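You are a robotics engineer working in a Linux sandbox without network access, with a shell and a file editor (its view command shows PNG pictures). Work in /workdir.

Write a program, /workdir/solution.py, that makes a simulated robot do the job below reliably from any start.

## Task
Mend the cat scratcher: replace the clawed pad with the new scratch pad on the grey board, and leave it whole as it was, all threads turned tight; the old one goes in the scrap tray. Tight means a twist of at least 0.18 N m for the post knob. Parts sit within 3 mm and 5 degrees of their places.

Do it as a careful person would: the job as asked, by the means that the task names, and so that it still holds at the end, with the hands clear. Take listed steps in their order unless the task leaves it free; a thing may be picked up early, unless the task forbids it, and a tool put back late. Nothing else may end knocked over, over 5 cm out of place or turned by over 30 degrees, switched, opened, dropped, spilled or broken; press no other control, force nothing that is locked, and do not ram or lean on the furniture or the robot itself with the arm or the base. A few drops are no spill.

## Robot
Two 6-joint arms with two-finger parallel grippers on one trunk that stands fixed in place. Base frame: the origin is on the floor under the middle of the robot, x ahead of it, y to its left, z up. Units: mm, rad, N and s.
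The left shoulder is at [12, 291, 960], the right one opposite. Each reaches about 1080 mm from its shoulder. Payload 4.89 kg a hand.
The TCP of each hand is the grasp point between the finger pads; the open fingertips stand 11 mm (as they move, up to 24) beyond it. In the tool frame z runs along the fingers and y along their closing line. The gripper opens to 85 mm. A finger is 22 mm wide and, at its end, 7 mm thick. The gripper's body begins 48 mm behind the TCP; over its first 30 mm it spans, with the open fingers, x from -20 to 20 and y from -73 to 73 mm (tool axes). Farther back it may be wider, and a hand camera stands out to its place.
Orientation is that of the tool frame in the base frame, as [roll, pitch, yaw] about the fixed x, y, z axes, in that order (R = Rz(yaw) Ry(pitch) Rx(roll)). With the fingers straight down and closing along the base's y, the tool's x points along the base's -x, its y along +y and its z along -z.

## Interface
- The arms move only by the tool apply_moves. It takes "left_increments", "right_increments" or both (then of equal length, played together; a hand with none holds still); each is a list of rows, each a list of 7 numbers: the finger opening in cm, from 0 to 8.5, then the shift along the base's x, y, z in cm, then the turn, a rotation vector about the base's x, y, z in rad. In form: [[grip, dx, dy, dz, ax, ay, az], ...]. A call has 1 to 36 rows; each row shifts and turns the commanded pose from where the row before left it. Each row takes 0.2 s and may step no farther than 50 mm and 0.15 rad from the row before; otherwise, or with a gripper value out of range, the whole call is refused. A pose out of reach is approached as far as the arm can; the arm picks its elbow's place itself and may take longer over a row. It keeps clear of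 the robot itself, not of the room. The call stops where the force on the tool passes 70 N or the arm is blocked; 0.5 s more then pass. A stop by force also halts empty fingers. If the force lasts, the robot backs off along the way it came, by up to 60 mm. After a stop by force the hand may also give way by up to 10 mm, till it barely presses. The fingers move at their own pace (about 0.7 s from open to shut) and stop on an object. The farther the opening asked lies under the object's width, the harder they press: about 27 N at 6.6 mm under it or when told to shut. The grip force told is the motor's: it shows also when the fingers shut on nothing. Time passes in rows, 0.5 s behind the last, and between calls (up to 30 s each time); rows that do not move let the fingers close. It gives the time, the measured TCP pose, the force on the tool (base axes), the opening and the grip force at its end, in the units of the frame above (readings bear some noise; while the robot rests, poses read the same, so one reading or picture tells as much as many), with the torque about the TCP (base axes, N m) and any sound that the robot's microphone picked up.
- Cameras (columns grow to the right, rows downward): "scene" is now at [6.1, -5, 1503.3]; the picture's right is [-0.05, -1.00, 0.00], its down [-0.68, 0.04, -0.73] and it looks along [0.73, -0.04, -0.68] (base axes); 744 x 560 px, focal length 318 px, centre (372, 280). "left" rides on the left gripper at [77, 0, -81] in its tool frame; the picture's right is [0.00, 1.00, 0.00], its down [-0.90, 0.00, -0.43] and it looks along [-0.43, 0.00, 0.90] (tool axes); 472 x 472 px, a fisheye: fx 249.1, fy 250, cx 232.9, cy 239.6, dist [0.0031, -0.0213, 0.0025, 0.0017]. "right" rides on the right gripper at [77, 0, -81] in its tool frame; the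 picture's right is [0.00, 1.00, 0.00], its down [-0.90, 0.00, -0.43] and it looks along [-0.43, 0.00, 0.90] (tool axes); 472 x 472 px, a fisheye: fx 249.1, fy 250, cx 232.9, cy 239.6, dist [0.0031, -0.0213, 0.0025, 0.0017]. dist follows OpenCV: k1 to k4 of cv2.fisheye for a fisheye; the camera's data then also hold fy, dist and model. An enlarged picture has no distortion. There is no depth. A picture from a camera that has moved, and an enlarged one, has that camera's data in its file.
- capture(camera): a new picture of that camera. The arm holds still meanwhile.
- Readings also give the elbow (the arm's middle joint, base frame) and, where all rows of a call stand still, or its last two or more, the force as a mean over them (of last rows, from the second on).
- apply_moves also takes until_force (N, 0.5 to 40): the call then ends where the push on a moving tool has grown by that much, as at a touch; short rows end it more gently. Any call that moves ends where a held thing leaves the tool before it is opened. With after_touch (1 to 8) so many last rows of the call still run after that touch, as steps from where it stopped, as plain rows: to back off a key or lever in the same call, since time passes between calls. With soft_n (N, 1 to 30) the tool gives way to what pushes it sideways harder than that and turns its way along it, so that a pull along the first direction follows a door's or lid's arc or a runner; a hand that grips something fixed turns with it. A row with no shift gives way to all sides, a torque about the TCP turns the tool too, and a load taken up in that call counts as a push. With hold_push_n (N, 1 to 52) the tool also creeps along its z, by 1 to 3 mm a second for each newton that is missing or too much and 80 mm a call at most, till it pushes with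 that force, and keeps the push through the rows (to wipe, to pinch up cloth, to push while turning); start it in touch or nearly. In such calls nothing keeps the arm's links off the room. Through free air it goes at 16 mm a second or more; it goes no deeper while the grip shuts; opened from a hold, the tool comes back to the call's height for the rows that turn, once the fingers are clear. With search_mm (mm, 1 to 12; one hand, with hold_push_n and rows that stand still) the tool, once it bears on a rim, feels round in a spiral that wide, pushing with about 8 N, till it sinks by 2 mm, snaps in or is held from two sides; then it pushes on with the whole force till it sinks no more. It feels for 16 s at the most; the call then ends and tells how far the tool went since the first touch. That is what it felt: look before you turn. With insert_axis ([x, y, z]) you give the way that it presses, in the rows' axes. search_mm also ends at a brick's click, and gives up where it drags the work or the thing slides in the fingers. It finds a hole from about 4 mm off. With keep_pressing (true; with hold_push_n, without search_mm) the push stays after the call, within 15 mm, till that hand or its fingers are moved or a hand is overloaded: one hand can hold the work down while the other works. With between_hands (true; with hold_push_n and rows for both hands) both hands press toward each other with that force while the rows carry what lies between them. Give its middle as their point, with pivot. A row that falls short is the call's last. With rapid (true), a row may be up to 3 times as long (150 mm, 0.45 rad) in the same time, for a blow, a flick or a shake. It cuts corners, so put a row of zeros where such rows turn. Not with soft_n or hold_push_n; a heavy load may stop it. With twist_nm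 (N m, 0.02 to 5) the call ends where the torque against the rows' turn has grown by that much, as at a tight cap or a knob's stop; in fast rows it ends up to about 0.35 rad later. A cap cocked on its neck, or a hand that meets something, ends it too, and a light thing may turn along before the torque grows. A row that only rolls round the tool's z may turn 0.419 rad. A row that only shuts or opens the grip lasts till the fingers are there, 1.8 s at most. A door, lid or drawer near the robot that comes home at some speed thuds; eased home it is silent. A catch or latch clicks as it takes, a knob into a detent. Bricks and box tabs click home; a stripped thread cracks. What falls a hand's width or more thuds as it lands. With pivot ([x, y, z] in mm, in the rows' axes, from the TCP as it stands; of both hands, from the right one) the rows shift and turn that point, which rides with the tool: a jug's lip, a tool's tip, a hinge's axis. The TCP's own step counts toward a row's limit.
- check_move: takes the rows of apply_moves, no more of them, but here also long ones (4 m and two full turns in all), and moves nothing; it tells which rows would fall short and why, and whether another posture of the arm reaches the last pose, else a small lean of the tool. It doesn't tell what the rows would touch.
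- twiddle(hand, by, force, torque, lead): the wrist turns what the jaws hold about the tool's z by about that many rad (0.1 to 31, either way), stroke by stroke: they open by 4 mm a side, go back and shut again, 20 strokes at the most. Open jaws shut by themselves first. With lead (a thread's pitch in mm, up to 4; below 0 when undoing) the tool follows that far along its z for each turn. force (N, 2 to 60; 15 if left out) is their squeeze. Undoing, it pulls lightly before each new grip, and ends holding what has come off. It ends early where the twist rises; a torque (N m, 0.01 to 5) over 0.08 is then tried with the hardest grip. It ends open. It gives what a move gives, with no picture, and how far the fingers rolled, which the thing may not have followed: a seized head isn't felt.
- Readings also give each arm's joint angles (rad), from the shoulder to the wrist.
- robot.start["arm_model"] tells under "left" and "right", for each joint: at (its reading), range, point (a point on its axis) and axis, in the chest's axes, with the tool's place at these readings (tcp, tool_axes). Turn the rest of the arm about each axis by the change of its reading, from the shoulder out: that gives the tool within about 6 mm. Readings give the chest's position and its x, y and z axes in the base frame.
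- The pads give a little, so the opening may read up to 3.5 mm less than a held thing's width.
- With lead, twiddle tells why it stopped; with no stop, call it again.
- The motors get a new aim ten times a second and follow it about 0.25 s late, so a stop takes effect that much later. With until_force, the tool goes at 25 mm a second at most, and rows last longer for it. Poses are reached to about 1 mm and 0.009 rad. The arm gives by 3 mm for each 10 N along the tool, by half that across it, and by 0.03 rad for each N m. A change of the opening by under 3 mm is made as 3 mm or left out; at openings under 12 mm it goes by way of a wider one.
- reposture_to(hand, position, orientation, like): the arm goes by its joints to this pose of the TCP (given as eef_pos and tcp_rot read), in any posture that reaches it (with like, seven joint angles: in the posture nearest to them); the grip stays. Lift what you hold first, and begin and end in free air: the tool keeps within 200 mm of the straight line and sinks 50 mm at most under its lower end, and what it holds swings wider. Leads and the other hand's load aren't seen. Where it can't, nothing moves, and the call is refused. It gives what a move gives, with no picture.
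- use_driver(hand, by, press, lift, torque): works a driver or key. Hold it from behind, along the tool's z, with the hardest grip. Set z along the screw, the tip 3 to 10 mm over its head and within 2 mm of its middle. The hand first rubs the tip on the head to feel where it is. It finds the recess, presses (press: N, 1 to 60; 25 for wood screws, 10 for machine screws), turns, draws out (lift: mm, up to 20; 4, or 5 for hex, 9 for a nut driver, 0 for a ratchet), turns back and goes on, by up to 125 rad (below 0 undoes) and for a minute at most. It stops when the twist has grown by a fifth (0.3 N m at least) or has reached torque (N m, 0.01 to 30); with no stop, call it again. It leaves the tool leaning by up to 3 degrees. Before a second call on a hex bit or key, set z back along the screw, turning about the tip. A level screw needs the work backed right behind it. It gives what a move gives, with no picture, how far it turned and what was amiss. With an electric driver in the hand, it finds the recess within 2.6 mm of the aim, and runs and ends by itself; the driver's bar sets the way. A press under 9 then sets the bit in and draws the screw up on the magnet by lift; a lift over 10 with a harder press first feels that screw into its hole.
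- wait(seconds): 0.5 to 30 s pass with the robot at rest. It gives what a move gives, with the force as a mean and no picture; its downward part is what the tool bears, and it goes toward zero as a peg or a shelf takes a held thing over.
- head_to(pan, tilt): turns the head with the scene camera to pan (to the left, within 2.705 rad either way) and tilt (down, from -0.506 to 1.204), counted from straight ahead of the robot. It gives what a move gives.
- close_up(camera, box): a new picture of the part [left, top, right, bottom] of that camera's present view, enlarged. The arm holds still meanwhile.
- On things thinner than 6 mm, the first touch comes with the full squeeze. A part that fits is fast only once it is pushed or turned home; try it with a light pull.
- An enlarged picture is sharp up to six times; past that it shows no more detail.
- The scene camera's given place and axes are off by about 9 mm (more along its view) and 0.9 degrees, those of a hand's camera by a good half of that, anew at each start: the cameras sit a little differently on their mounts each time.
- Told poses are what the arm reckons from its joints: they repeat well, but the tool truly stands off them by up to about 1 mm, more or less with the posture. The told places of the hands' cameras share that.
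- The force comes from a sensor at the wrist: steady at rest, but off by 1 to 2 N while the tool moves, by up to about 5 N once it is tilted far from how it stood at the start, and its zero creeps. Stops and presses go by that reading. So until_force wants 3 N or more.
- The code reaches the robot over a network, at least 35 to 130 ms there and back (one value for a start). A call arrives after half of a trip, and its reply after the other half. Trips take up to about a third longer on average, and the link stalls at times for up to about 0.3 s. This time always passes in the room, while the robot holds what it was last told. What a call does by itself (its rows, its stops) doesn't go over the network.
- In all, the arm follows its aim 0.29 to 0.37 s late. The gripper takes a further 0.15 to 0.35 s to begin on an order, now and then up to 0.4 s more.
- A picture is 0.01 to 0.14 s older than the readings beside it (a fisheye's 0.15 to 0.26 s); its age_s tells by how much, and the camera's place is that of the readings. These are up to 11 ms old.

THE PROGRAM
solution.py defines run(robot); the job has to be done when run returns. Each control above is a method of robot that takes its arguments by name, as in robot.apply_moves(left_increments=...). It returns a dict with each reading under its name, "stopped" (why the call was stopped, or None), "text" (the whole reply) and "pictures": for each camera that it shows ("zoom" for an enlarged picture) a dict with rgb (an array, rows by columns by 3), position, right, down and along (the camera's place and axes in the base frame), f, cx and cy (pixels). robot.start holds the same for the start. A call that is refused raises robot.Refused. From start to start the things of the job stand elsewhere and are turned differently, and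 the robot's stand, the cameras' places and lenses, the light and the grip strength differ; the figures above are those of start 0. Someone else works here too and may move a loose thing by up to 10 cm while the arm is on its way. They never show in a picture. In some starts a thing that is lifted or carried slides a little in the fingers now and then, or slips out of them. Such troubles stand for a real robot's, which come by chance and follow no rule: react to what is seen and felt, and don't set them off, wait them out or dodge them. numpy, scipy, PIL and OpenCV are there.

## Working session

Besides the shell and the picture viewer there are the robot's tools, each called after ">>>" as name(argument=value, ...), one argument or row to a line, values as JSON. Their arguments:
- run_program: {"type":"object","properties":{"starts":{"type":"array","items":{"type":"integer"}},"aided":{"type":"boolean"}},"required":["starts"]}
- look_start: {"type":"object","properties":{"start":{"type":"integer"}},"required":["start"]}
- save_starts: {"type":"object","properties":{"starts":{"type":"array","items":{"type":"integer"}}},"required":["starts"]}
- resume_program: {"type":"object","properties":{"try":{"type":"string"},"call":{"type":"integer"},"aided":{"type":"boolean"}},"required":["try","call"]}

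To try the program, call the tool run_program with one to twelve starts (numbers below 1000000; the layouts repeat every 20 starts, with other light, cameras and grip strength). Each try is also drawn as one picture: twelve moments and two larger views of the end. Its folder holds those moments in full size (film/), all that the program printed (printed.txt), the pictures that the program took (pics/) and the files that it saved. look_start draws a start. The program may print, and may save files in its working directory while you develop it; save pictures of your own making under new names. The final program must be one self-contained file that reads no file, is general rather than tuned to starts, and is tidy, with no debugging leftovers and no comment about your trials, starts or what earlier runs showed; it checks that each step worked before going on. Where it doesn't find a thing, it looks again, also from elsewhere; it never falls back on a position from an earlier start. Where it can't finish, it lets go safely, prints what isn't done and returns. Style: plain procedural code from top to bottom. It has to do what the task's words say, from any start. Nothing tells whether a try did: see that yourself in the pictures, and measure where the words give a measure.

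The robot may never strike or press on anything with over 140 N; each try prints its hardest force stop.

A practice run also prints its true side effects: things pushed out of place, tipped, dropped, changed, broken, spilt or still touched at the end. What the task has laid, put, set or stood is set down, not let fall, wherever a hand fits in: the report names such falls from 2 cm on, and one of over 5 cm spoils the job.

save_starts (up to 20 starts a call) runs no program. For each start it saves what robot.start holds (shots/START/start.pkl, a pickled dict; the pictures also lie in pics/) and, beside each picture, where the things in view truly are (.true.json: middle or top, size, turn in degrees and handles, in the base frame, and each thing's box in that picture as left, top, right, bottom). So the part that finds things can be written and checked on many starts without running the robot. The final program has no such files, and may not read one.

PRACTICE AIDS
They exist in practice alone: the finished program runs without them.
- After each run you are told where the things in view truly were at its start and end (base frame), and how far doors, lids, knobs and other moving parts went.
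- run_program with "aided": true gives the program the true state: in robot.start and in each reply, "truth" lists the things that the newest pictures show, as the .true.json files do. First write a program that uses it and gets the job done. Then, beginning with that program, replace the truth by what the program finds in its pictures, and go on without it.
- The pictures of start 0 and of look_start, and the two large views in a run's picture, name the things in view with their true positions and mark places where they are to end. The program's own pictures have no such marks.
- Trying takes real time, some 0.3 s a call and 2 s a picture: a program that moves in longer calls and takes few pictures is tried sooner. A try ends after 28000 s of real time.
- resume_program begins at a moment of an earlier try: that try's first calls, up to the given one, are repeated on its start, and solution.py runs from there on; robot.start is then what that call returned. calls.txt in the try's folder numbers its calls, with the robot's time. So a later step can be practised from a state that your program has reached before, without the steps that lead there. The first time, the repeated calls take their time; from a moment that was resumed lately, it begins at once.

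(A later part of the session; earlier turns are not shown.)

View /workdir/v/scenes0.png

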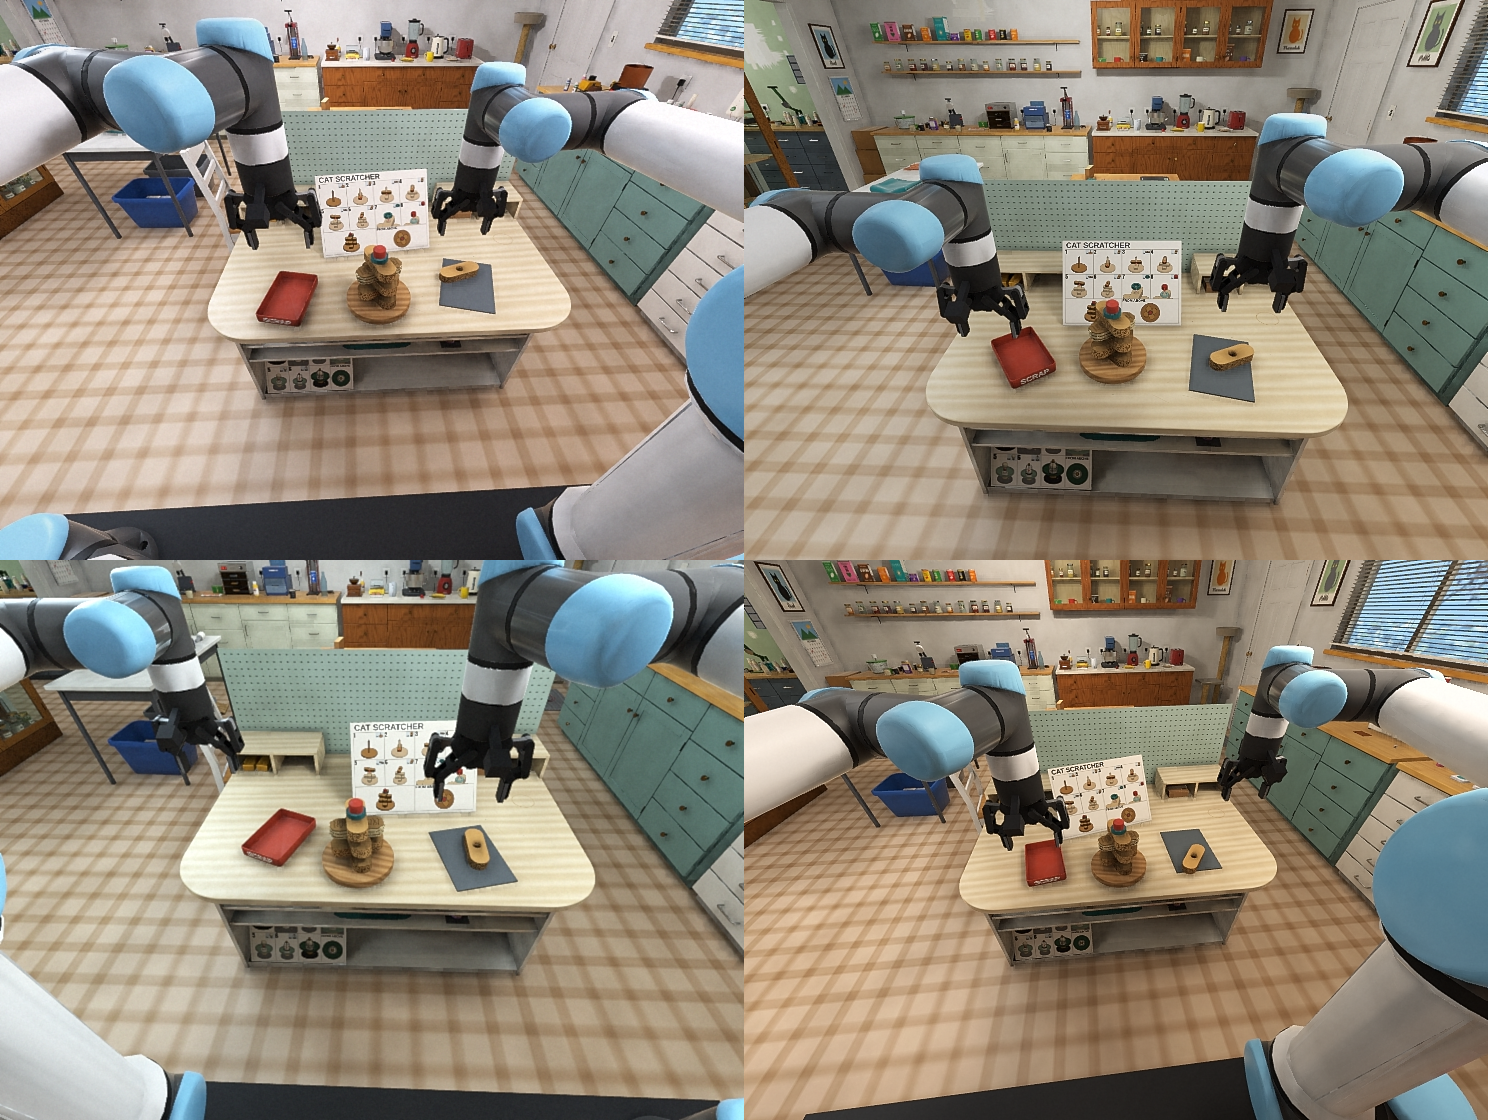

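View /workdir/v/scenes4.png

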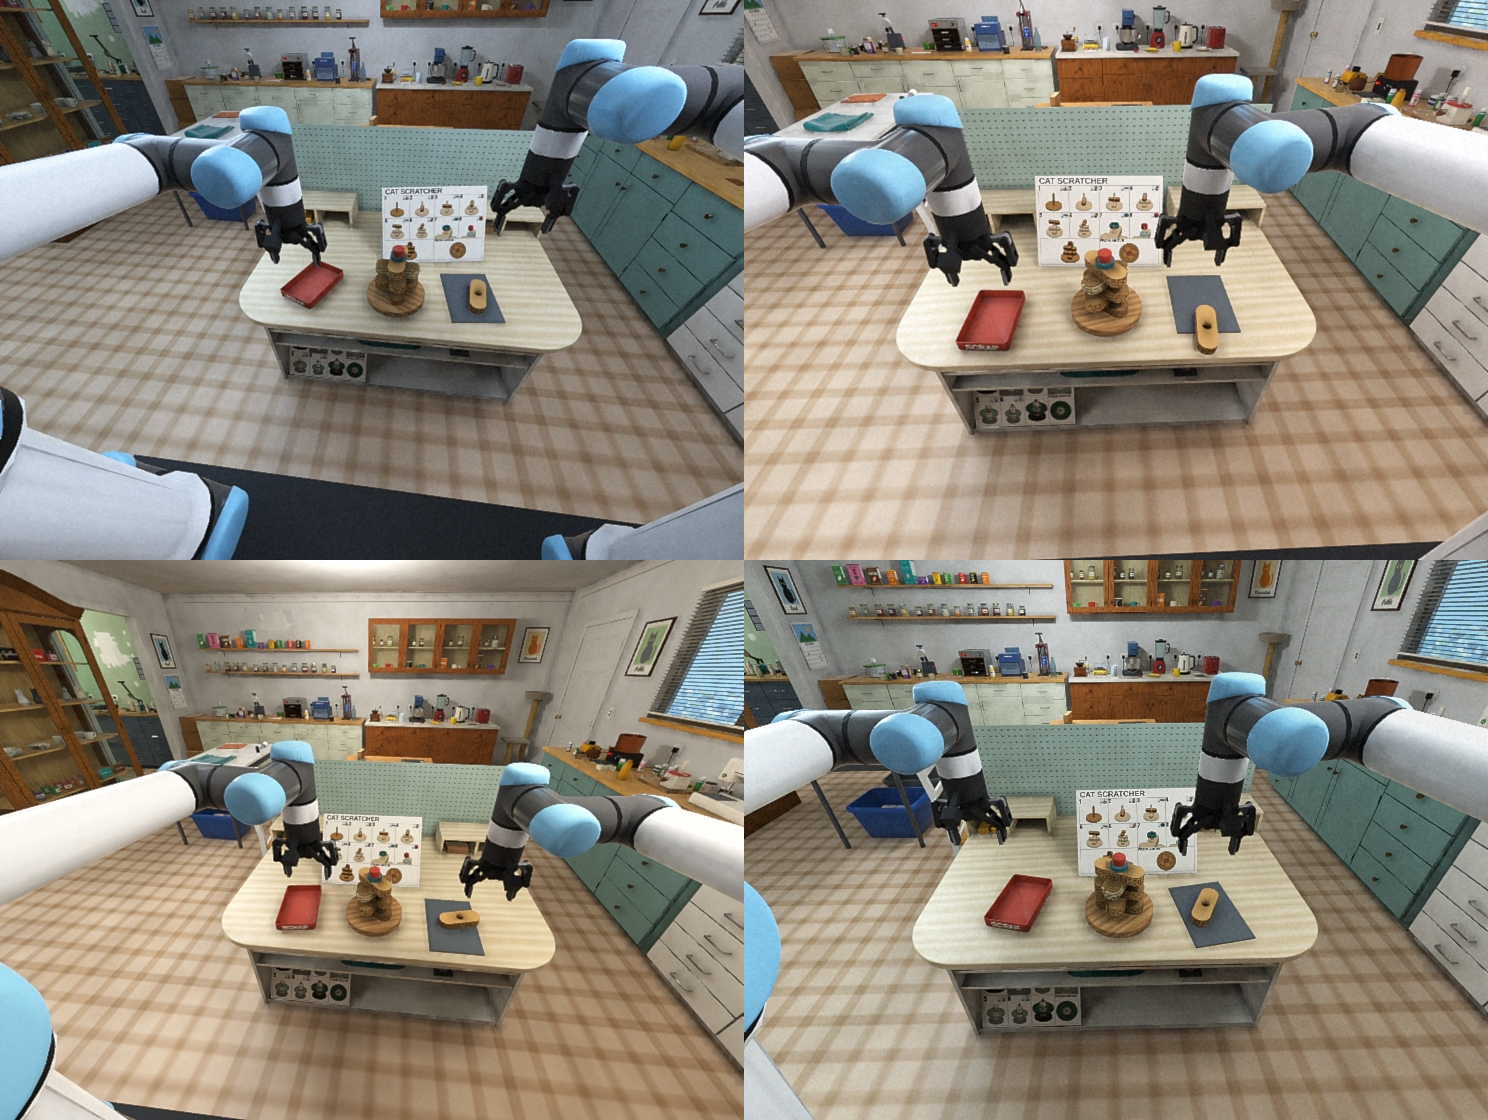

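```bash
cd /workdir; cat > solution.py <<'EOF'
import numpy as np
def run(robot):
    r = robot.close_up(camera="scene", box=[305,160,440,265])
    print(r["text"])
    print({k:v for k,v in r["pictures"]["zoom"].items() if k!='rgb'}, r["pictures"]["zoom"]["rgb"].shape)
    robot.close_up(camera="scene", box=[320,235,440,330])
    robot.close_up(camera="scene", box=[410,235,530,330])
    # right hand nearer
    r = robot.apply_moves(right_increments=[[8.5,2,2,-1,0,0,0]]*8)
    print(r["text"]); print(r.keys(), r["pictures"].keys())
    r=robot.capture(camera="right")
    print(r["text"])
    r=robot.close_up(camera="right", box=[136,60,336,260])
    print({k:v for k,v in r["pictures"]["zoom"].items() if k!='rgb'}, r["pictures"]["zoom"]["rgb"].shape)
    print(r.get("truth"))
EOF
```

```text
(no output)
```

>>> run_program(
  starts=[0],
  aided=true,
)

```text
start 0: the program ran to its end; ended at 3 s after 6 calls; force stops 0; side effects: none; picture: runs/002_start0/film.png
truly, at the start (base frame, mm): scratcher base middle [728.0, -63.0, 844.0], turned -88.0 degrees; scratch pad middle [728.0, -63.0, 785.0], turned -148.0 degrees; scratch pad middle [728.0, -63.0, 815.0], turned -58.0 degrees; scratch pad middle [728.0, -63.0, 845.0], turned -148.0 degrees; scratch pad middle [838.0, -358.0, 761.0], turned -72.0 degrees; scratch pad middle [728.0, -63.0, 905.0], turned -158.0 degrees; post collar middle [728.0, -63.0, 927.0], turned -88.0 degrees; post knob middle [728.0, -63.0, 949.0], turned -88.0 degrees; clawed pad middle [728.0, -63.0, 875.0], turned -68.0 degrees; scrap top [744.0, 232.0, 744.0], turned -102.0 degrees
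truly, at the end (base frame, mm): scratcher base middle [728.0, -63.0, 844.0], turned -88.0 degrees; scratch pad middle [728.0, -63.0, 785.0], turned -148.0 degrees; scratch pad middle [728.0, -63.0, 815.0], turned -58.0 degrees; scratch pad middle [728.0, -63.0, 845.0], turned -148.0 degrees; scratch pad middle [838.0, -358.0, 761.0], turned -72.0 degrees; scratch pad middle [728.0, -63.0, 905.0], turned -158.0 degrees; post collar middle [728.0, -63.0, 927.0], turned -88.0 degrees; post knob middle [728.0, -63.0, 949.0], turned -88.0 degrees; clawed pad middle [728.0, -63.0, 875.0], turned -68.0 degrees; scrap top [744.0, 232.0, 744.0], turned -102.0 degrees; scratcher leaflet middle [1081.0, -66.0, 873.0], turned -83.0 degrees; scrap tray middle [744.0, 232.0, 757.0], turned -102.0 degrees; grey board middle [795.0, -380.0, 743.0], turned -105.0 degrees
', 'left_eef_pos', 'left_tcp_rot', 'left_ft_force', 'left_moment', 'left_grip_width', 'left_gripper_force', 'left_joint angles', 'left_elbow', 'right_eef_pos', 'right_tcp_rot', 'right_ft_force', 'right_moment', 'right_grip_width', 'right_gripper_force', 'right_joint angles', 'right_elbow', "right joints allow a turn about the tool's z of", 'chest position', 'chest axes', 'head pan, tilt', 'truth', 'pictures']) dict_keys([])
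taken
{'position': array([ 650.8,  -69.3, 1128.4]), 'right': array([-1.6e-03,  1.0e+00, -1.0e-04]), 'down': array([0.9031, 0.0014, 0.4295]), 'along': array([ 4.295e-01,  6.000e-04, -9.031e-01]), 'f': 443.5, 'cx': 227.3, 'cy': 428.8, 'age_s': 0.217} (472, 472, 3)
[{'name': 'scratcher base', 'centre': [728.0, -63.0, 844.0], 'size': [210.0, 210.0, 209.0], 'yaw': -88.0, 'tilt': 0, 'foot_top_z': [740.0, 948.0]}, {'name': 'scratch pad', 'centre': [728.0, -63.0, 785.0], 'size': [150.0, 54.0, 30.0], 'yaw': -148.0, 'tilt': 0, 'foot_top_z': [770.0, 800.0]}, {'name': 'scratch pad', 'centre': [728.0, -63.0, 815.0], 'size': [150.0, 54.0, 30.0], 'yaw': -58.0, 'tilt': 0, 'foot_top_z': [800.0, 830.0]}, {'name': 'scratch pad', 'centre': [728.0, -63.0, 845.0], 'size': [150.0, 54.0, 30.0], 'yaw': -148.0, 'tilt': 0, 'foot_top_z': [830.0, 860.0]}, {'name': 'scratch pad', 'centre': [838.0, -358.0, 761.0], 'size': [150.0, 54.0, 30.0], 'yaw': -72.0, 'tilt': 0, 'foot_top_z': [746.0, 776.0]}, {'name': 'scratch pad', 'centre': [728.0, -63.0, 905.0], 'size': [150.0, 54.0, 30.0], 'yaw': -158.0, 'tilt': 0, 'foot_top_z': [890.0, 920.0]}, {'name': 'post collar', 'centre': [728.0, -63.0, 927.0], 'size': [52.0, 52.0, 14.0], 'yaw': -88.0, 'tilt': 0, 'foot_top_z': [920.0, 934.0]}, {'name': 'post knob', 'centre': [728.0, -63.0, 949.0], 'size': [38.0, 38.0, 31.0], 'yaw': -88.0, 'tilt': 0, 'foot_top_z': [934.0, 965.0]}, {'name': 'clawed pad', 'centre': [728.0, -63.0, 875.0], 'size': [150.0, 54.0, 30.0], 'yaw': -68.0, 'tilt': 0, 'foot_top_z': [860.0, 890.0]}, {'name': 'scrap', 'top': [744.0, 232.0, 744.0], 'size': [134.0, 204.0], 'yaw': -102.0}, {'name': 'scratcher leaflet', 'centre': [1081.0, -66.0, 873.0], 'size': [420.0, 193.0, 265.0], 'yaw': -83.0, 'tilt': 0, 'foot_top_z': [740.0, 1005.0]}, {'name': 'scrap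 tray', 'centre': [744.0, 232.0, 757.0], 'size': [140.0, 210.0, 35.0], 'yaw': -102.0, 'tilt': 0, 'foot_top_z': [740.0, 775.0]}, {'name': 'grey board', 'centre': [795.0, -380.0, 743.0], 'size': [180.0, 250.0, 6.0], 'yaw': -105.0, 'tilt': 0, 'foot_top_z': [740.0, 746.0]}]
```

```bash
cd /workdir; ls -R runs/002_start0 | head -50; cat runs/002_start0/printed.txt | head -60; cat runs/002_start0/calls.txt
```

```text
runs/002_start0:
calls.txt
film
film.png
pics
printed.txt
solution.py

runs/002_start0/film:
00_0s.png
01_0s.png
02_0s.png
03_0s.png
04_0s.png
05_0s.png
06_3s.png
07_3s.png
08_3s.png
09_3s.png
10_3s.png
11_3s.png

runs/002_start0/pics:
000_left.json
000_left.png
000_right.json
000_right.png
000_scene.json
000_scene.png
001_zoom.json
001_zoom.png
002_zoom.json
002_zoom.png
003_zoom.json
003_zoom.png
005_right.json
005_right.png
006_zoom.json
006_zoom.png
5.33 times; it has an f, cx and cy of its own
{'position': array([   6.1,   -5. , 1503.3]), 'right': array([-0.0544, -0.9985,  0.    ]), 'down': array([-0.6802,  0.037 , -0.7321]), 'along': array([ 0.731 , -0.0398, -0.6812]), 'f': 1693.6, 'cx': 369.3, 'cy': 640.0, 'age_s': 0.035} (560, 744, 3)
time: 2.5
left_eef_pos: [455.1, 131.1, 1185.8]
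left_tcp_rot: [-3.142, -0.002, -3.14]
left_ft_force: [0.3, 0.0, -0.1]
left_moment: [-0.03, 0.02, 0.02]
left_grip_width: 85.1
left_gripper_force: 0.0
left_joint angles: [0.354, -0.044, 0.0, 1.503, 1.459, 1.571, 0.356]
left_elbow: [40.0, 420.0, 1384.9]
right_eef_pos: [727.2, -69.5, 1046.0]
right_tcp_rot: [-3.14, -0.002, -3.142]
right_ft_force: [-0.8, -0.2, 0.7]
right_moment: [0.03, -0.1, 0.0]
right_grip_width: 85.1
right_gripper_force: 0.1
right_joint angles: [0.305, 0.63, 0.0, 0.979, 1.607, 1.571, 0.305]
right_elbow: [296.9, -338.1, 1303.1]
right joints allow a turn about the tool's z of: [2.618, -3.316]
chest position: [0.0, -0.0, 960.2]
chest axes: [[1.0, 0.0001, 0.0001], [-0.0001, 1.0, 0.0], [-0.0001, 0.0, 1.0]]
head pan, tilt: [-0.054, 0.749]
dict_keys(['stopped', 'text', 'time', 'left_eef_pos', 'left_tcp_rot', 'left_ft_force', 'left_moment', 'left_grip_width', 'left_gripper_force', 'left_joint angles', 'left_elbow', 'right_eef_pos', 'right_tcp_rot', 'right_ft_force', 'right_moment', 'right_grip_width', 'right_gripper_force', 'right_joint angles', 'right_elbow', "right joints allow a turn about the tool's z of", 'chest position', 'chest axes', 'head pan, tilt', 'truth', 'pictures']) dict_keys([])
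taken
{'position': array([ 650.8,  -69.3, 1128.4]), 'right': array([-1.6e-03,  1.0e+00, -1.0e-04]), 'down': array([0.9031, 0.0014, 0.4295]), 'along': array([ 4.295e-01,  6.000e-04, -9.031e-01]), 'f': 443.5, 'cx': 227.3, 'cy': 428.8, 'age_s': 0.217} (472, 472, 3)
[{'name': 'scratcher base', 'centre': [728.0, -63.0, 844.0], 'size': [210.0, 210.0, 209.0], 'yaw': -88.0, 'tilt': 0, 'foot_top_z': [740.0, 948.0]}, {'name': 'scratch pad', 'centre': [728.0, -63.0, 785.0], 'size': [150.0, 54.0, 30.0], 'yaw': -148.0, 'tilt': 0, 'foot_top_z': [770.0, 800.0]}, {'name': 'scratch pad', 'centre': [728.0, -63.0, 815.0], 'size': [150.0, 54.0, 30.0], 'yaw': -58.0, 'tilt': 0, 'foot_top_z': [800.0, 830.0]}, {'name': 'scratch pad', 'centre': [728.0, -63.0, 845.0], 'size': [150.0, 54.0, 30.0], 'yaw': -148.0, 'tilt': 0, 'foot_top_z': [830.0, 860.0]}, {'name': 'scratch pad', 'centre': [838.0, -358.0, 761.0], 'size': [150.0, 54.0, 30.0], 'yaw': -72.0, 'tilt': 0, 'foot_top_z': [746.0, 776.0]}, {'name': 'scratch pad', 'centre': [728.0, -63.0, 905.0], 'size': [150.0, 54.0, 30.0], 'yaw': -158.0, 'tilt': 0, 'foot_top_z': [890.0, 920.0]}, {'name': 'post collar', 'centre': [728.0, -63.0, 927.0], 'size': [52.0, 52.0, 14.0], 'yaw': -88.0, 'tilt': 0, 'foot_top_z': [920.0, 934.0]}, {'name': 'post knob', 'centre': [728.0, -63.0, 949.0], 'size': [38.0, 38.0, 31.0], 'yaw': -88.0, 'tilt': 0, 'foot_top_z': [934.0, 965.0]}, {'name': 'clawed pad', 'centre': [728.0, -63.0, 875.0], 'size': [150.0, 54.0, 30.0], 'yaw': -68.0, 'tilt': 0, 'foot_top_z': [860.0, 890.0]}, {'name': 'scrap', 'top': [744.0, 232.0, 744.0], 'size': [134.0, 204.0], 'yaw': -102.0}, {'name': 'scratcher leaflet', 'centre': [1081.0, -66.0, 873.0], 'size': [420.0, 193.0, 265.0], 'yaw': -83.0, 'tilt': 0, 'foot_top_z': [740.0, 1005.0]}, {'name': 'scrap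 tray', 'centre': [744.0, 232.0, 757.0], 'size': [140.0, 210.0, 35.0], 'yaw': -102.0, 'tilt': 0, 'foot_top_z': [740.0, 775.0]}, {'name': 'grey board', 'centre': [795.0, -380.0, 743.0], 'size': [180.0, 250.0, 6.0], 'yaw': -105.0, 'tilt': 0, 'foot_top_z': [740.0, 746.0]}]
1 0.1 s close_up
2 0.1 s close_up
3 0.2 s close_up
4 2.5 s apply_moves
5 2.5 s capture
6 2.6 s close_up
```

View /workdir/runs/002_start0/pics/001_zoom.png

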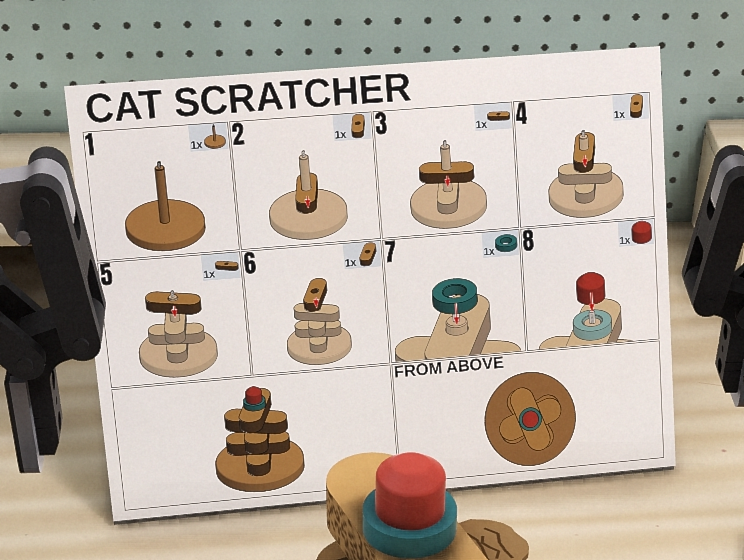

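View /workdir/runs/002_start0/pics/002_zoom.png

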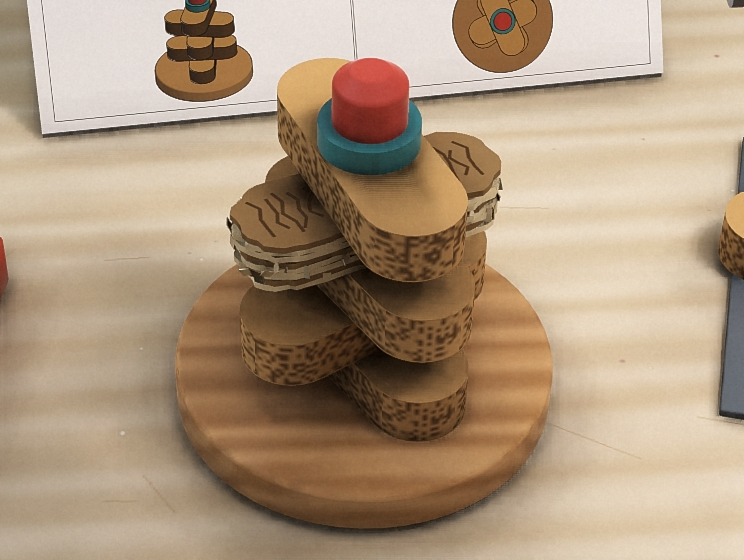

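View /workdir/runs/002_start0/pics/005_right.png

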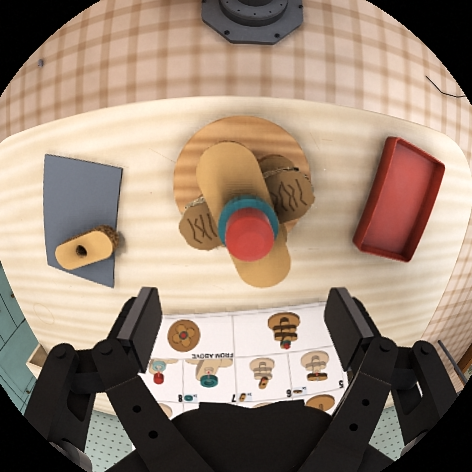

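View /workdir/runs/002_start0/film.png

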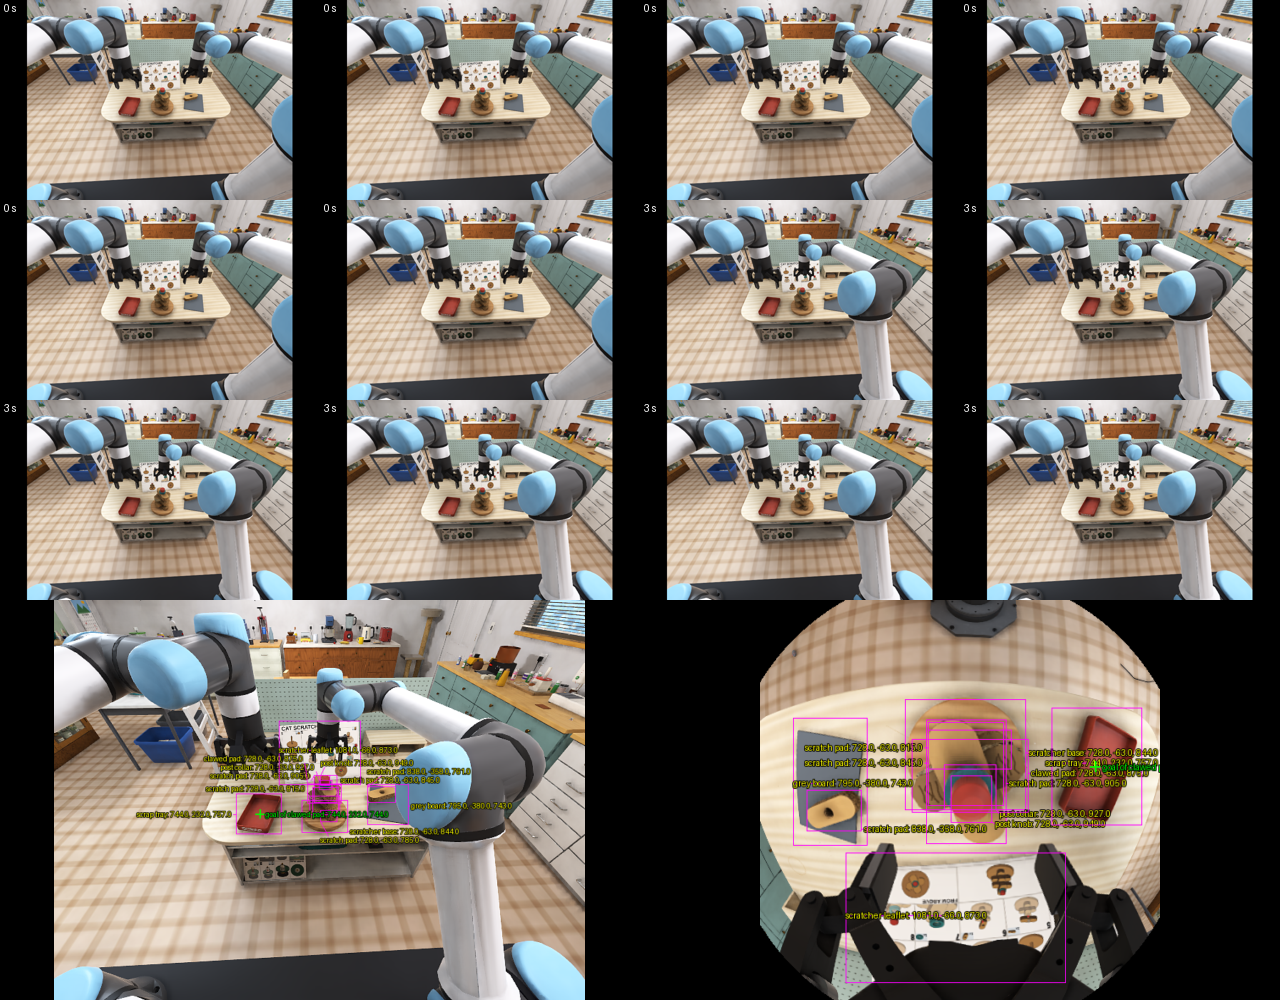

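```bash
cd /workdir; cat > reach.py <<'EOF'
import json,pickle,numpy as np
def truth(s):
    seen={}
    for c in ['scene','left','right']:
        for t in json.load(open(f'shots/{s}/pics/000_{c}.true.json'))['things']:
            seen[(t['name'],tuple(t.get('centre',t.get('top'))))]=t
    return list(seen.values())
if __name__=='__main__':
  for s in range(20):
    T=truth(s)
    post=[t for t in T if t['name']=='post knob'][0]['centre']
    tray=[t for t in T if t['name']=='scrap'][0]['top']
    new=[t for t in T if t['name']=='scratch pad' and t['centre'][2]<770][0]['centre']
    d=lambda p,y:int(np.hypot(p[0]-60,p[1]-y))
    print(s,'post R,L',d(post,-420),d(post,420),'tray R,L',d(tray,-420),d(tray,420),'new R,L',d(new,-420),d(new,420))
EOF
python3 reach.py
python3 - <<'EOF'
import pickle,numpy as np,cv2
# top-down map of the table from the scene camera
out=[]
for s in [0,1,3,5,11,15,17,18]:
    st=pickle.load(open(f'/workdir/shots/{s}/start.pkl','rb'));p=st['pictures']['scene']
    xs=np.arange(1300,450,-2.5);ys=np.arange(750,-750,-2.5)
    X,Y=np.meshgrid(xs,ys,indexing='ij');P=np.stack([X,Y,X*0+740],-1)-p['position']
    z=P@p['along'];u=P@p['right']/z*p['f']+p['cx'];v=P@p['down']/z*p['f']+p['cy']
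    im=cv2.remap(p['rgb'],u.astype('f'),v.astype('f'),cv2.INTER_LINEAR)
    for x in range(500,1300,100):
        r=int((1300-x)/2.5);im[r,::4]=(0,0,255);cv2.putText(im,str(x),(0,r),0,0.35,(0,0,255))
    for y in range(-700,800,100):
        c=int((750-y)/2.5);im[::4,c]=(0,0,255)
    cv2.putText(im,str(s),(280,20),0,0.7,(255,0,0),2)
    out.append(im)
im=np.vstack([np.hstack(out[i:i+2]) for i in range(0,8,2)])
cv2.imwrite('/workdir/v/top.png',im[...,::-1])
EOF
```

```text
0 post R,L 757 824 tray R,L 944 709 new R,L 780 1100
1 post R,L 903 854 tray R,L 1072 766 new R,L 778 1067
2 post R,L 834 763 tray R,L 1063 775 new R,L 735 1008
3 post R,L 800 893 tray R,L 989 813 new R,L 728 1084
4 post R,L 842 799 tray R,L 1018 740 new R,L 623 946
5 post R,L 829 957 tray R,L 1041 776 new R,L 672 1043
6 post R,L 807 858 tray R,L 945 685 new R,L 722 1070
7 post R,L 840 872 tray R,L 974 764 new R,L 807 1116
8 post R,L 799 811 tray R,L 1031 715 new R,L 629 939
9 post R,L 813 886 tray R,L 1034 771 new R,L 708 1066
10 post R,L 749 804 tray R,L 979 741 new R,L 780 1059
11 post R,L 905 853 tray R,L 1084 778 new R,L 748 1024
12 post R,L 787 786 tray R,L 1000 670 new R,L 683 1005
13 post R,L 862 797 tray R,L 1013 711 new R,L 769 1005
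14 post R,L 858 878 tray R,L 1050 736 new R,L 762 1042
15 post R,L 775 763 tray R,L 1009 680 new R,L 647 964
16 post R,L 829 812 tray R,L 1043 732 new R,L 734 1000
17 post R,L 826 829 tray R,L 1005 686 new R,L 629 928
18 post R,L 861 786 tray R,L 1051 710 new R,L 719 958
19 post R,L 811 831 tray R,L 1031 758 new R,L 716 994
```

View /workdir/v/top.png

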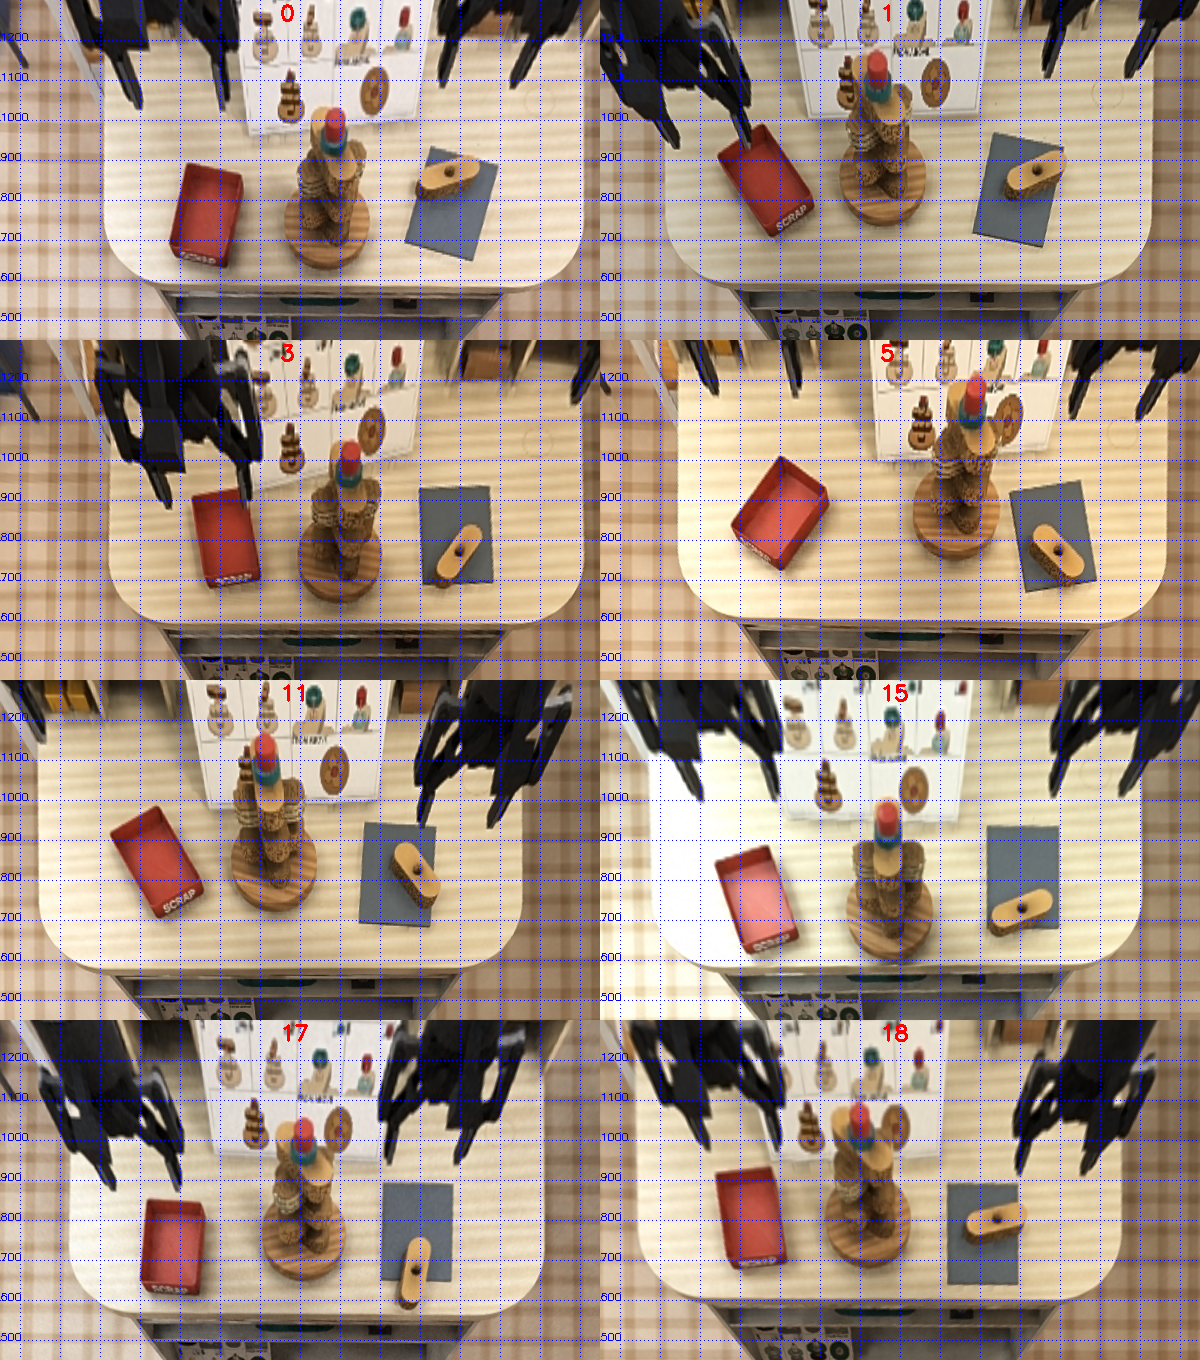

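```bash
cd /workdir; cat > lib0.py <<'EOF'
import numpy as np, pickle
from scipy.spatial.transform import Rotation as Rot
S={}
def note(r):
    if "left_eef_pos" in r: S["r"]=r
    return r
def pose(h):
    r=S["r"]; return np.array(r[h+"_eef_pos"]), Rot.from_euler("xyz", r[h+"_tcp_rot"])
def down(yaw): return Rot.from_euler("xyz",[np.pi,0,np.pi+yaw])
def yaw_of(R):
    x=-R.as_matrix()[:,0]; return np.arctan2(x[1],x[0])
def show(r,h,tag=""):
    print(tag,"t",r["time"],"stop",r["stopped"],"pos",r[h+"_eef_pos"],"rot",r[h+"_tcp_rot"],"F",r[h+"_ft_force"],"M",r[h+"_moment"],"w",r[h+"_grip_width"],"gf",r[h+"_gripper_force"])
    extra=[l for l in r["text"].split("\n") if not l.startswith(("time","left_","right_","chest","head pan","left joints","right joints"))]
    if extra: print("    ",extra)
def go(robot,h,p=None,yaw=None,grip=None,step=40,tag="",**kw):
    p0,R0=pose(h)
    if grip is not None: S["g"+h]=grip
    g=S.get("g"+h,85)
    d=np.zeros(3) if p is None else np.array(p,float)-p0
    y0=yaw_of(R0)
    rv=np.zeros(3)
    if yaw is not None:
        rv=(down(y0)*R0.inv()).as_rotvec()+np.array([0,0,yaw-y0])
    n=int(max(1,np.ceil(np.linalg.norm(d)/step),np.ceil(np.linalg.norm(rv)/0.14)))
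    while n>0:
        k=min(n,36)
        rows=[[g/10,*(d/n/10),*(rv/n)]]*k
        r=note(robot.apply_moves(**{h+"_increments":[[float(v) for v in x] for x in rows]},**kw))
        d=d*(1-k/n);rv=rv*(1-k/n);n-=k
    show(r,h,tag); return r
SH=[]
def snap(robot,h,tag,box=None):
    r=robot.capture(camera=h) if box is None else robot.close_up(camera=h,box=box)
    p=r["pictures"][h if box is None else "zoom"]
    SH.append(dict(tag=tag,hand=h,pic=p,read={k:v for k,v in S["r"].items() if k not in("pictures","text")},truth=r.get("truth")))
    pickle.dump(SH,open("shots.pkl","wb"))
    return r
def things(r,name): return [t for t in r["truth"] if t["name"]==name]
EOF
cat > body.py <<'EOF'
def run(robot):
    note(robot.start); h="right"
    post=np.array(things(robot.start,"post knob")[0]["centre"][:2])
    go(robot,h,[*post,1040],0)
    snap(robot,h,"above")
    go(robot,h,[*post,1000],0)
    snap(robot,h,"above2")
    go(robot,h,[*post,960],0,grip=55,step=15)
    snap(robot,h,"at knob")
    go(robot,h,grip=30,tag="grip")
    snap(robot,h,"gripped")
    for i in range(3):
        r=note(robot.twiddle(hand=h,by=-6.3,force=20,lead=-1.25)); show(r,h,"twiddle")
        r=snap(robot,h,"tw")
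        print([(t["name"],t["centre"],t["yaw"]) for t in r["truth"] if "centre" in t])
        if S["r"][h+"_gripper_force"]>5: break
    robot.close_up(camera="scene", box=[320,215,440,310])
EOF
cat lib0.py body.py > solution.py
```

```text
(no output)
```

>>> run_program(
  starts=[0],
  aided=true,
)

```text
start 0: the program ran to its end; ended at 124 s after 15 calls; force stops 0; side effects: none; picture: runs/003_start0/film.png
truly, at the start (base frame, mm): scratcher base middle [728.0, -63.0, 844.0], turned -88.0 degrees; scratch pad middle [728.0, -63.0, 785.0], turned -148.0 degrees; scratch pad middle [728.0, -63.0, 815.0], turned -58.0 degrees; scratch pad middle [728.0, -63.0, 845.0], turned -148.0 degrees; scratch pad middle [838.0, -358.0, 761.0], turned -72.0 degrees; scratch pad middle [728.0, -63.0, 905.0], turned -158.0 degrees; post collar middle [728.0, -63.0, 927.0], turned -88.0 degrees; post knob middle [728.0, -63.0, 949.0], turned -88.0 degrees; clawed pad middle [728.0, -63.0, 875.0], turned -68.0 degrees; scrap top [744.0, 232.0, 744.0], turned -102.0 degrees
truly, at the end (base frame, mm): scratcher base middle [728.0, -63.0, 844.0], turned -88.0 degrees; scratch pad middle [728.0, -63.0, 785.0], turned -148.0 degrees; scratch pad middle [728.0, -63.0, 815.0], turned -58.0 degrees; scratch pad middle [728.0, -63.0, 845.0], turned -148.0 degrees; scratch pad middle [838.0, -358.0, 761.0], turned -72.0 degrees; scratch pad middle [728.0, -63.0, 905.0], turned -158.0 degrees; post collar middle [728.0, -63.0, 927.0], turned -88.0 degrees; post knob middle [728.0, -63.0, 953.0], turned -84.0 degrees; clawed pad middle [728.0, -63.0, 875.0], turned -68.0 degrees; scrap top [744.0, 232.0, 744.0], turned -102.0 degrees; scrap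 tray middle [744.0, 232.0, 757.0], turned -102.0 degrees; scratcher leaflet middle [1081.0, -66.0, 873.0], turned -83.0 degrees; grey board middle [795.0, -380.0, 743.0], turned -105.0 degrees
s [727.9, -62.6, 960.0] rot [3.141, 0.0, -3.142] F [-0.1, -0.1, 0.7] M [0.03, -0.02, 0.0] w 55.3 gf 0.1
grip t 6.3 stop None pos [728.0, -63.0, 960.1] rot [3.141, 0.0, -3.142] F [-0.8, -3.3, 1.1] M [0.03, -0.03, 0.01] w 38.0 gf 26.1
twiddle t 45.0 stop None pos [728.6, -63.2, 961.6] rot [3.141, 0.007, -3.121] F [0.0, -0.2, 0.6] M [0.03, 0.0, 0.0] w 56.9 gf 0.0
     ['fingers rolled: -6.301', 'strokes: 4']
[('scratcher base', [728.0, -63.0, 844.0], -88.0), ('scratch pad', [728.0, -63.0, 785.0], -148.0), ('scratch pad', [728.0, -63.0, 815.0], -58.0), ('scratch pad', [728.0, -63.0, 845.0], -148.0), ('scratch pad', [838.0, -358.0, 761.0], -72.0), ('scratch pad', [728.0, -63.0, 905.0], -158.0), ('post collar', [728.0, -63.0, 927.0], -88.0), ('post knob', [728.0, -63.0, 951.0], -87.0), ('clawed pad', [728.0, -63.0, 875.0], -68.0), ('scrap tray', [744.0, 232.0, 757.0], -102.0), ('scratcher leaflet', [1081.0, -66.0, 873.0], -83.0), ('grey board', [795.0, -380.0, 743.0], -105.0)]
twiddle t 84.6 stop None pos [728.1, -63.1, 963.0] rot [-3.138, 0.012, -3.107] F [-0.3, -0.1, 0.4] M [0.02, -0.04, 0.0] w 56.9 gf 0.0
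     ['fingers rolled: -6.301', 'strokes: 4']
[('scratcher base', [728.0, -63.0, 844.0], -88.0), ('scratch pad', [728.0, -63.0, 785.0], -148.0), ('scratch pad', [728.0, -63.0, 815.0], -58.0), ('scratch pad', [728.0, -63.0, 845.0], -148.0), ('scratch pad', [838.0, -358.0, 761.0], -72.0), ('scratch pad', [728.0, -63.0, 905.0], -158.0), ('post collar', [728.0, -63.0, 927.0], -88.0), ('post knob', [728.0, -63.0, 952.0], -86.0), ('clawed pad', [728.0, -63.0, 875.0], -68.0), ('scrap tray', [744.0, 232.0, 757.0], -102.0), ('scratcher leaflet', [1081.0, -66.0, 873.0], -83.0), ('grey board', [795.0, -380.0, 743.0], -105.0)]
twiddle t 123.7 stop None pos [728.1, -63.0, 963.7] rot [-3.131, 0.01, -3.089] F [-0.4, -0.1, 0.4] M [0.03, -0.05, 0.0] w 56.9 gf 0.1
     ['fingers rolled: -6.301', 'strokes: 4']
[('scratcher base', [728.0, -63.0, 844.0], -88.0), ('scratch pad', [728.0, -63.0, 785.0], -148.0), ('scratch pad', [728.0, -63.0, 815.0], -58.0), ('scratch pad', [728.0, -63.0, 845.0], -148.0), ('scratch pad', [838.0, -358.0, 761.0], -72.0), ('scratch pad', [728.0, -63.0, 905.0], -158.0), ('post collar', [728.0, -63.0, 927.0], -88.0), ('post knob', [728.0, -63.0, 953.0], -84.0), ('clawed pad', [728.0, -63.0, 875.0], -68.0), ('scrap tray', [744.0, 232.0, 757.0], -102.0), ('scratcher leaflet', [1081.0, -66.0, 873.0], -83.0), ('grey board', [795.0, -380.0, 743.0], -105.0)]
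```

```bash
cd /workdir; cat runs/003_start0/calls.txt; ls runs/003_start0 runs/003_start0/pics; python3 - <<'EOF'
from PIL import Image
import glob
fs=sorted(glob.glob('/workdir/runs/003_start0/pics/0*_right.png'))[1:7]
im=Image.new('RGB',(472*3,472*2))
for i,f in enumerate(fs): im.paste(Image.open(f),((i%3)*472,(i//3)*472))
im.save('/workdir/v/a.png')
EOF
cat > body.py <<'EOF'
def run(robot):
    note(robot.start); h="right"
    note(robot.wait(seconds=0.5))
    r=note(robot.twiddle(hand=h,by=-31,force=20,lead=-1.5)); show(r,h,"twiddle")
    r=snap(robot,h,"tw")
    print([(t["name"],t["centre"],t["yaw"]) for t in r["truth"] if "knob" in t["name"]])
    if S["r"][h+"_gripper_force"]<5:
        r=note(robot.twiddle(hand=h,by=-31,force=20,lead=-1.5)); show(r,h,"twiddle")
        r=snap(robot,h,"tw")
        print([(t["name"],t["centre"],t["yaw"]) for t in r["truth"] if "knob" in t["name"]])
    robot.close_up(camera="scene", box=[350,230,410,275])
EOF
cat lib0.py body.py > solution.py
```

```text
1 2.1 s apply_moves
2 2.1 s capture
3 3.0 s apply_moves
4 3.1 s capture
5 4.4 s apply_moves
6 4.4 s capture
7 6.3 s apply_moves
8 6.4 s capture
9 45.0 s twiddle
10 45.1 s capture
11 84.6 s twiddle
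12 84.6 s capture
13 123.7 s twiddle
14 123.8 s capture
15 123.8 s close_up
runs/003_start0:
calls.txt
film
film.png
pics
printed.txt
shots.pkl
solution.py

runs/003_start0/pics:
000_left.json
000_left.png
000_right.json
000_right.png
000_scene.json
000_scene.png
002_right.json
002_right.png
004_right.json
004_right.png
006_right.json
006_right.png
009_right.json
009_right.png
012_right.json
012_right.png
015_right.json
015_right.png
018_right.json
018_right.png
019_zoom.json
019_zoom.png
```

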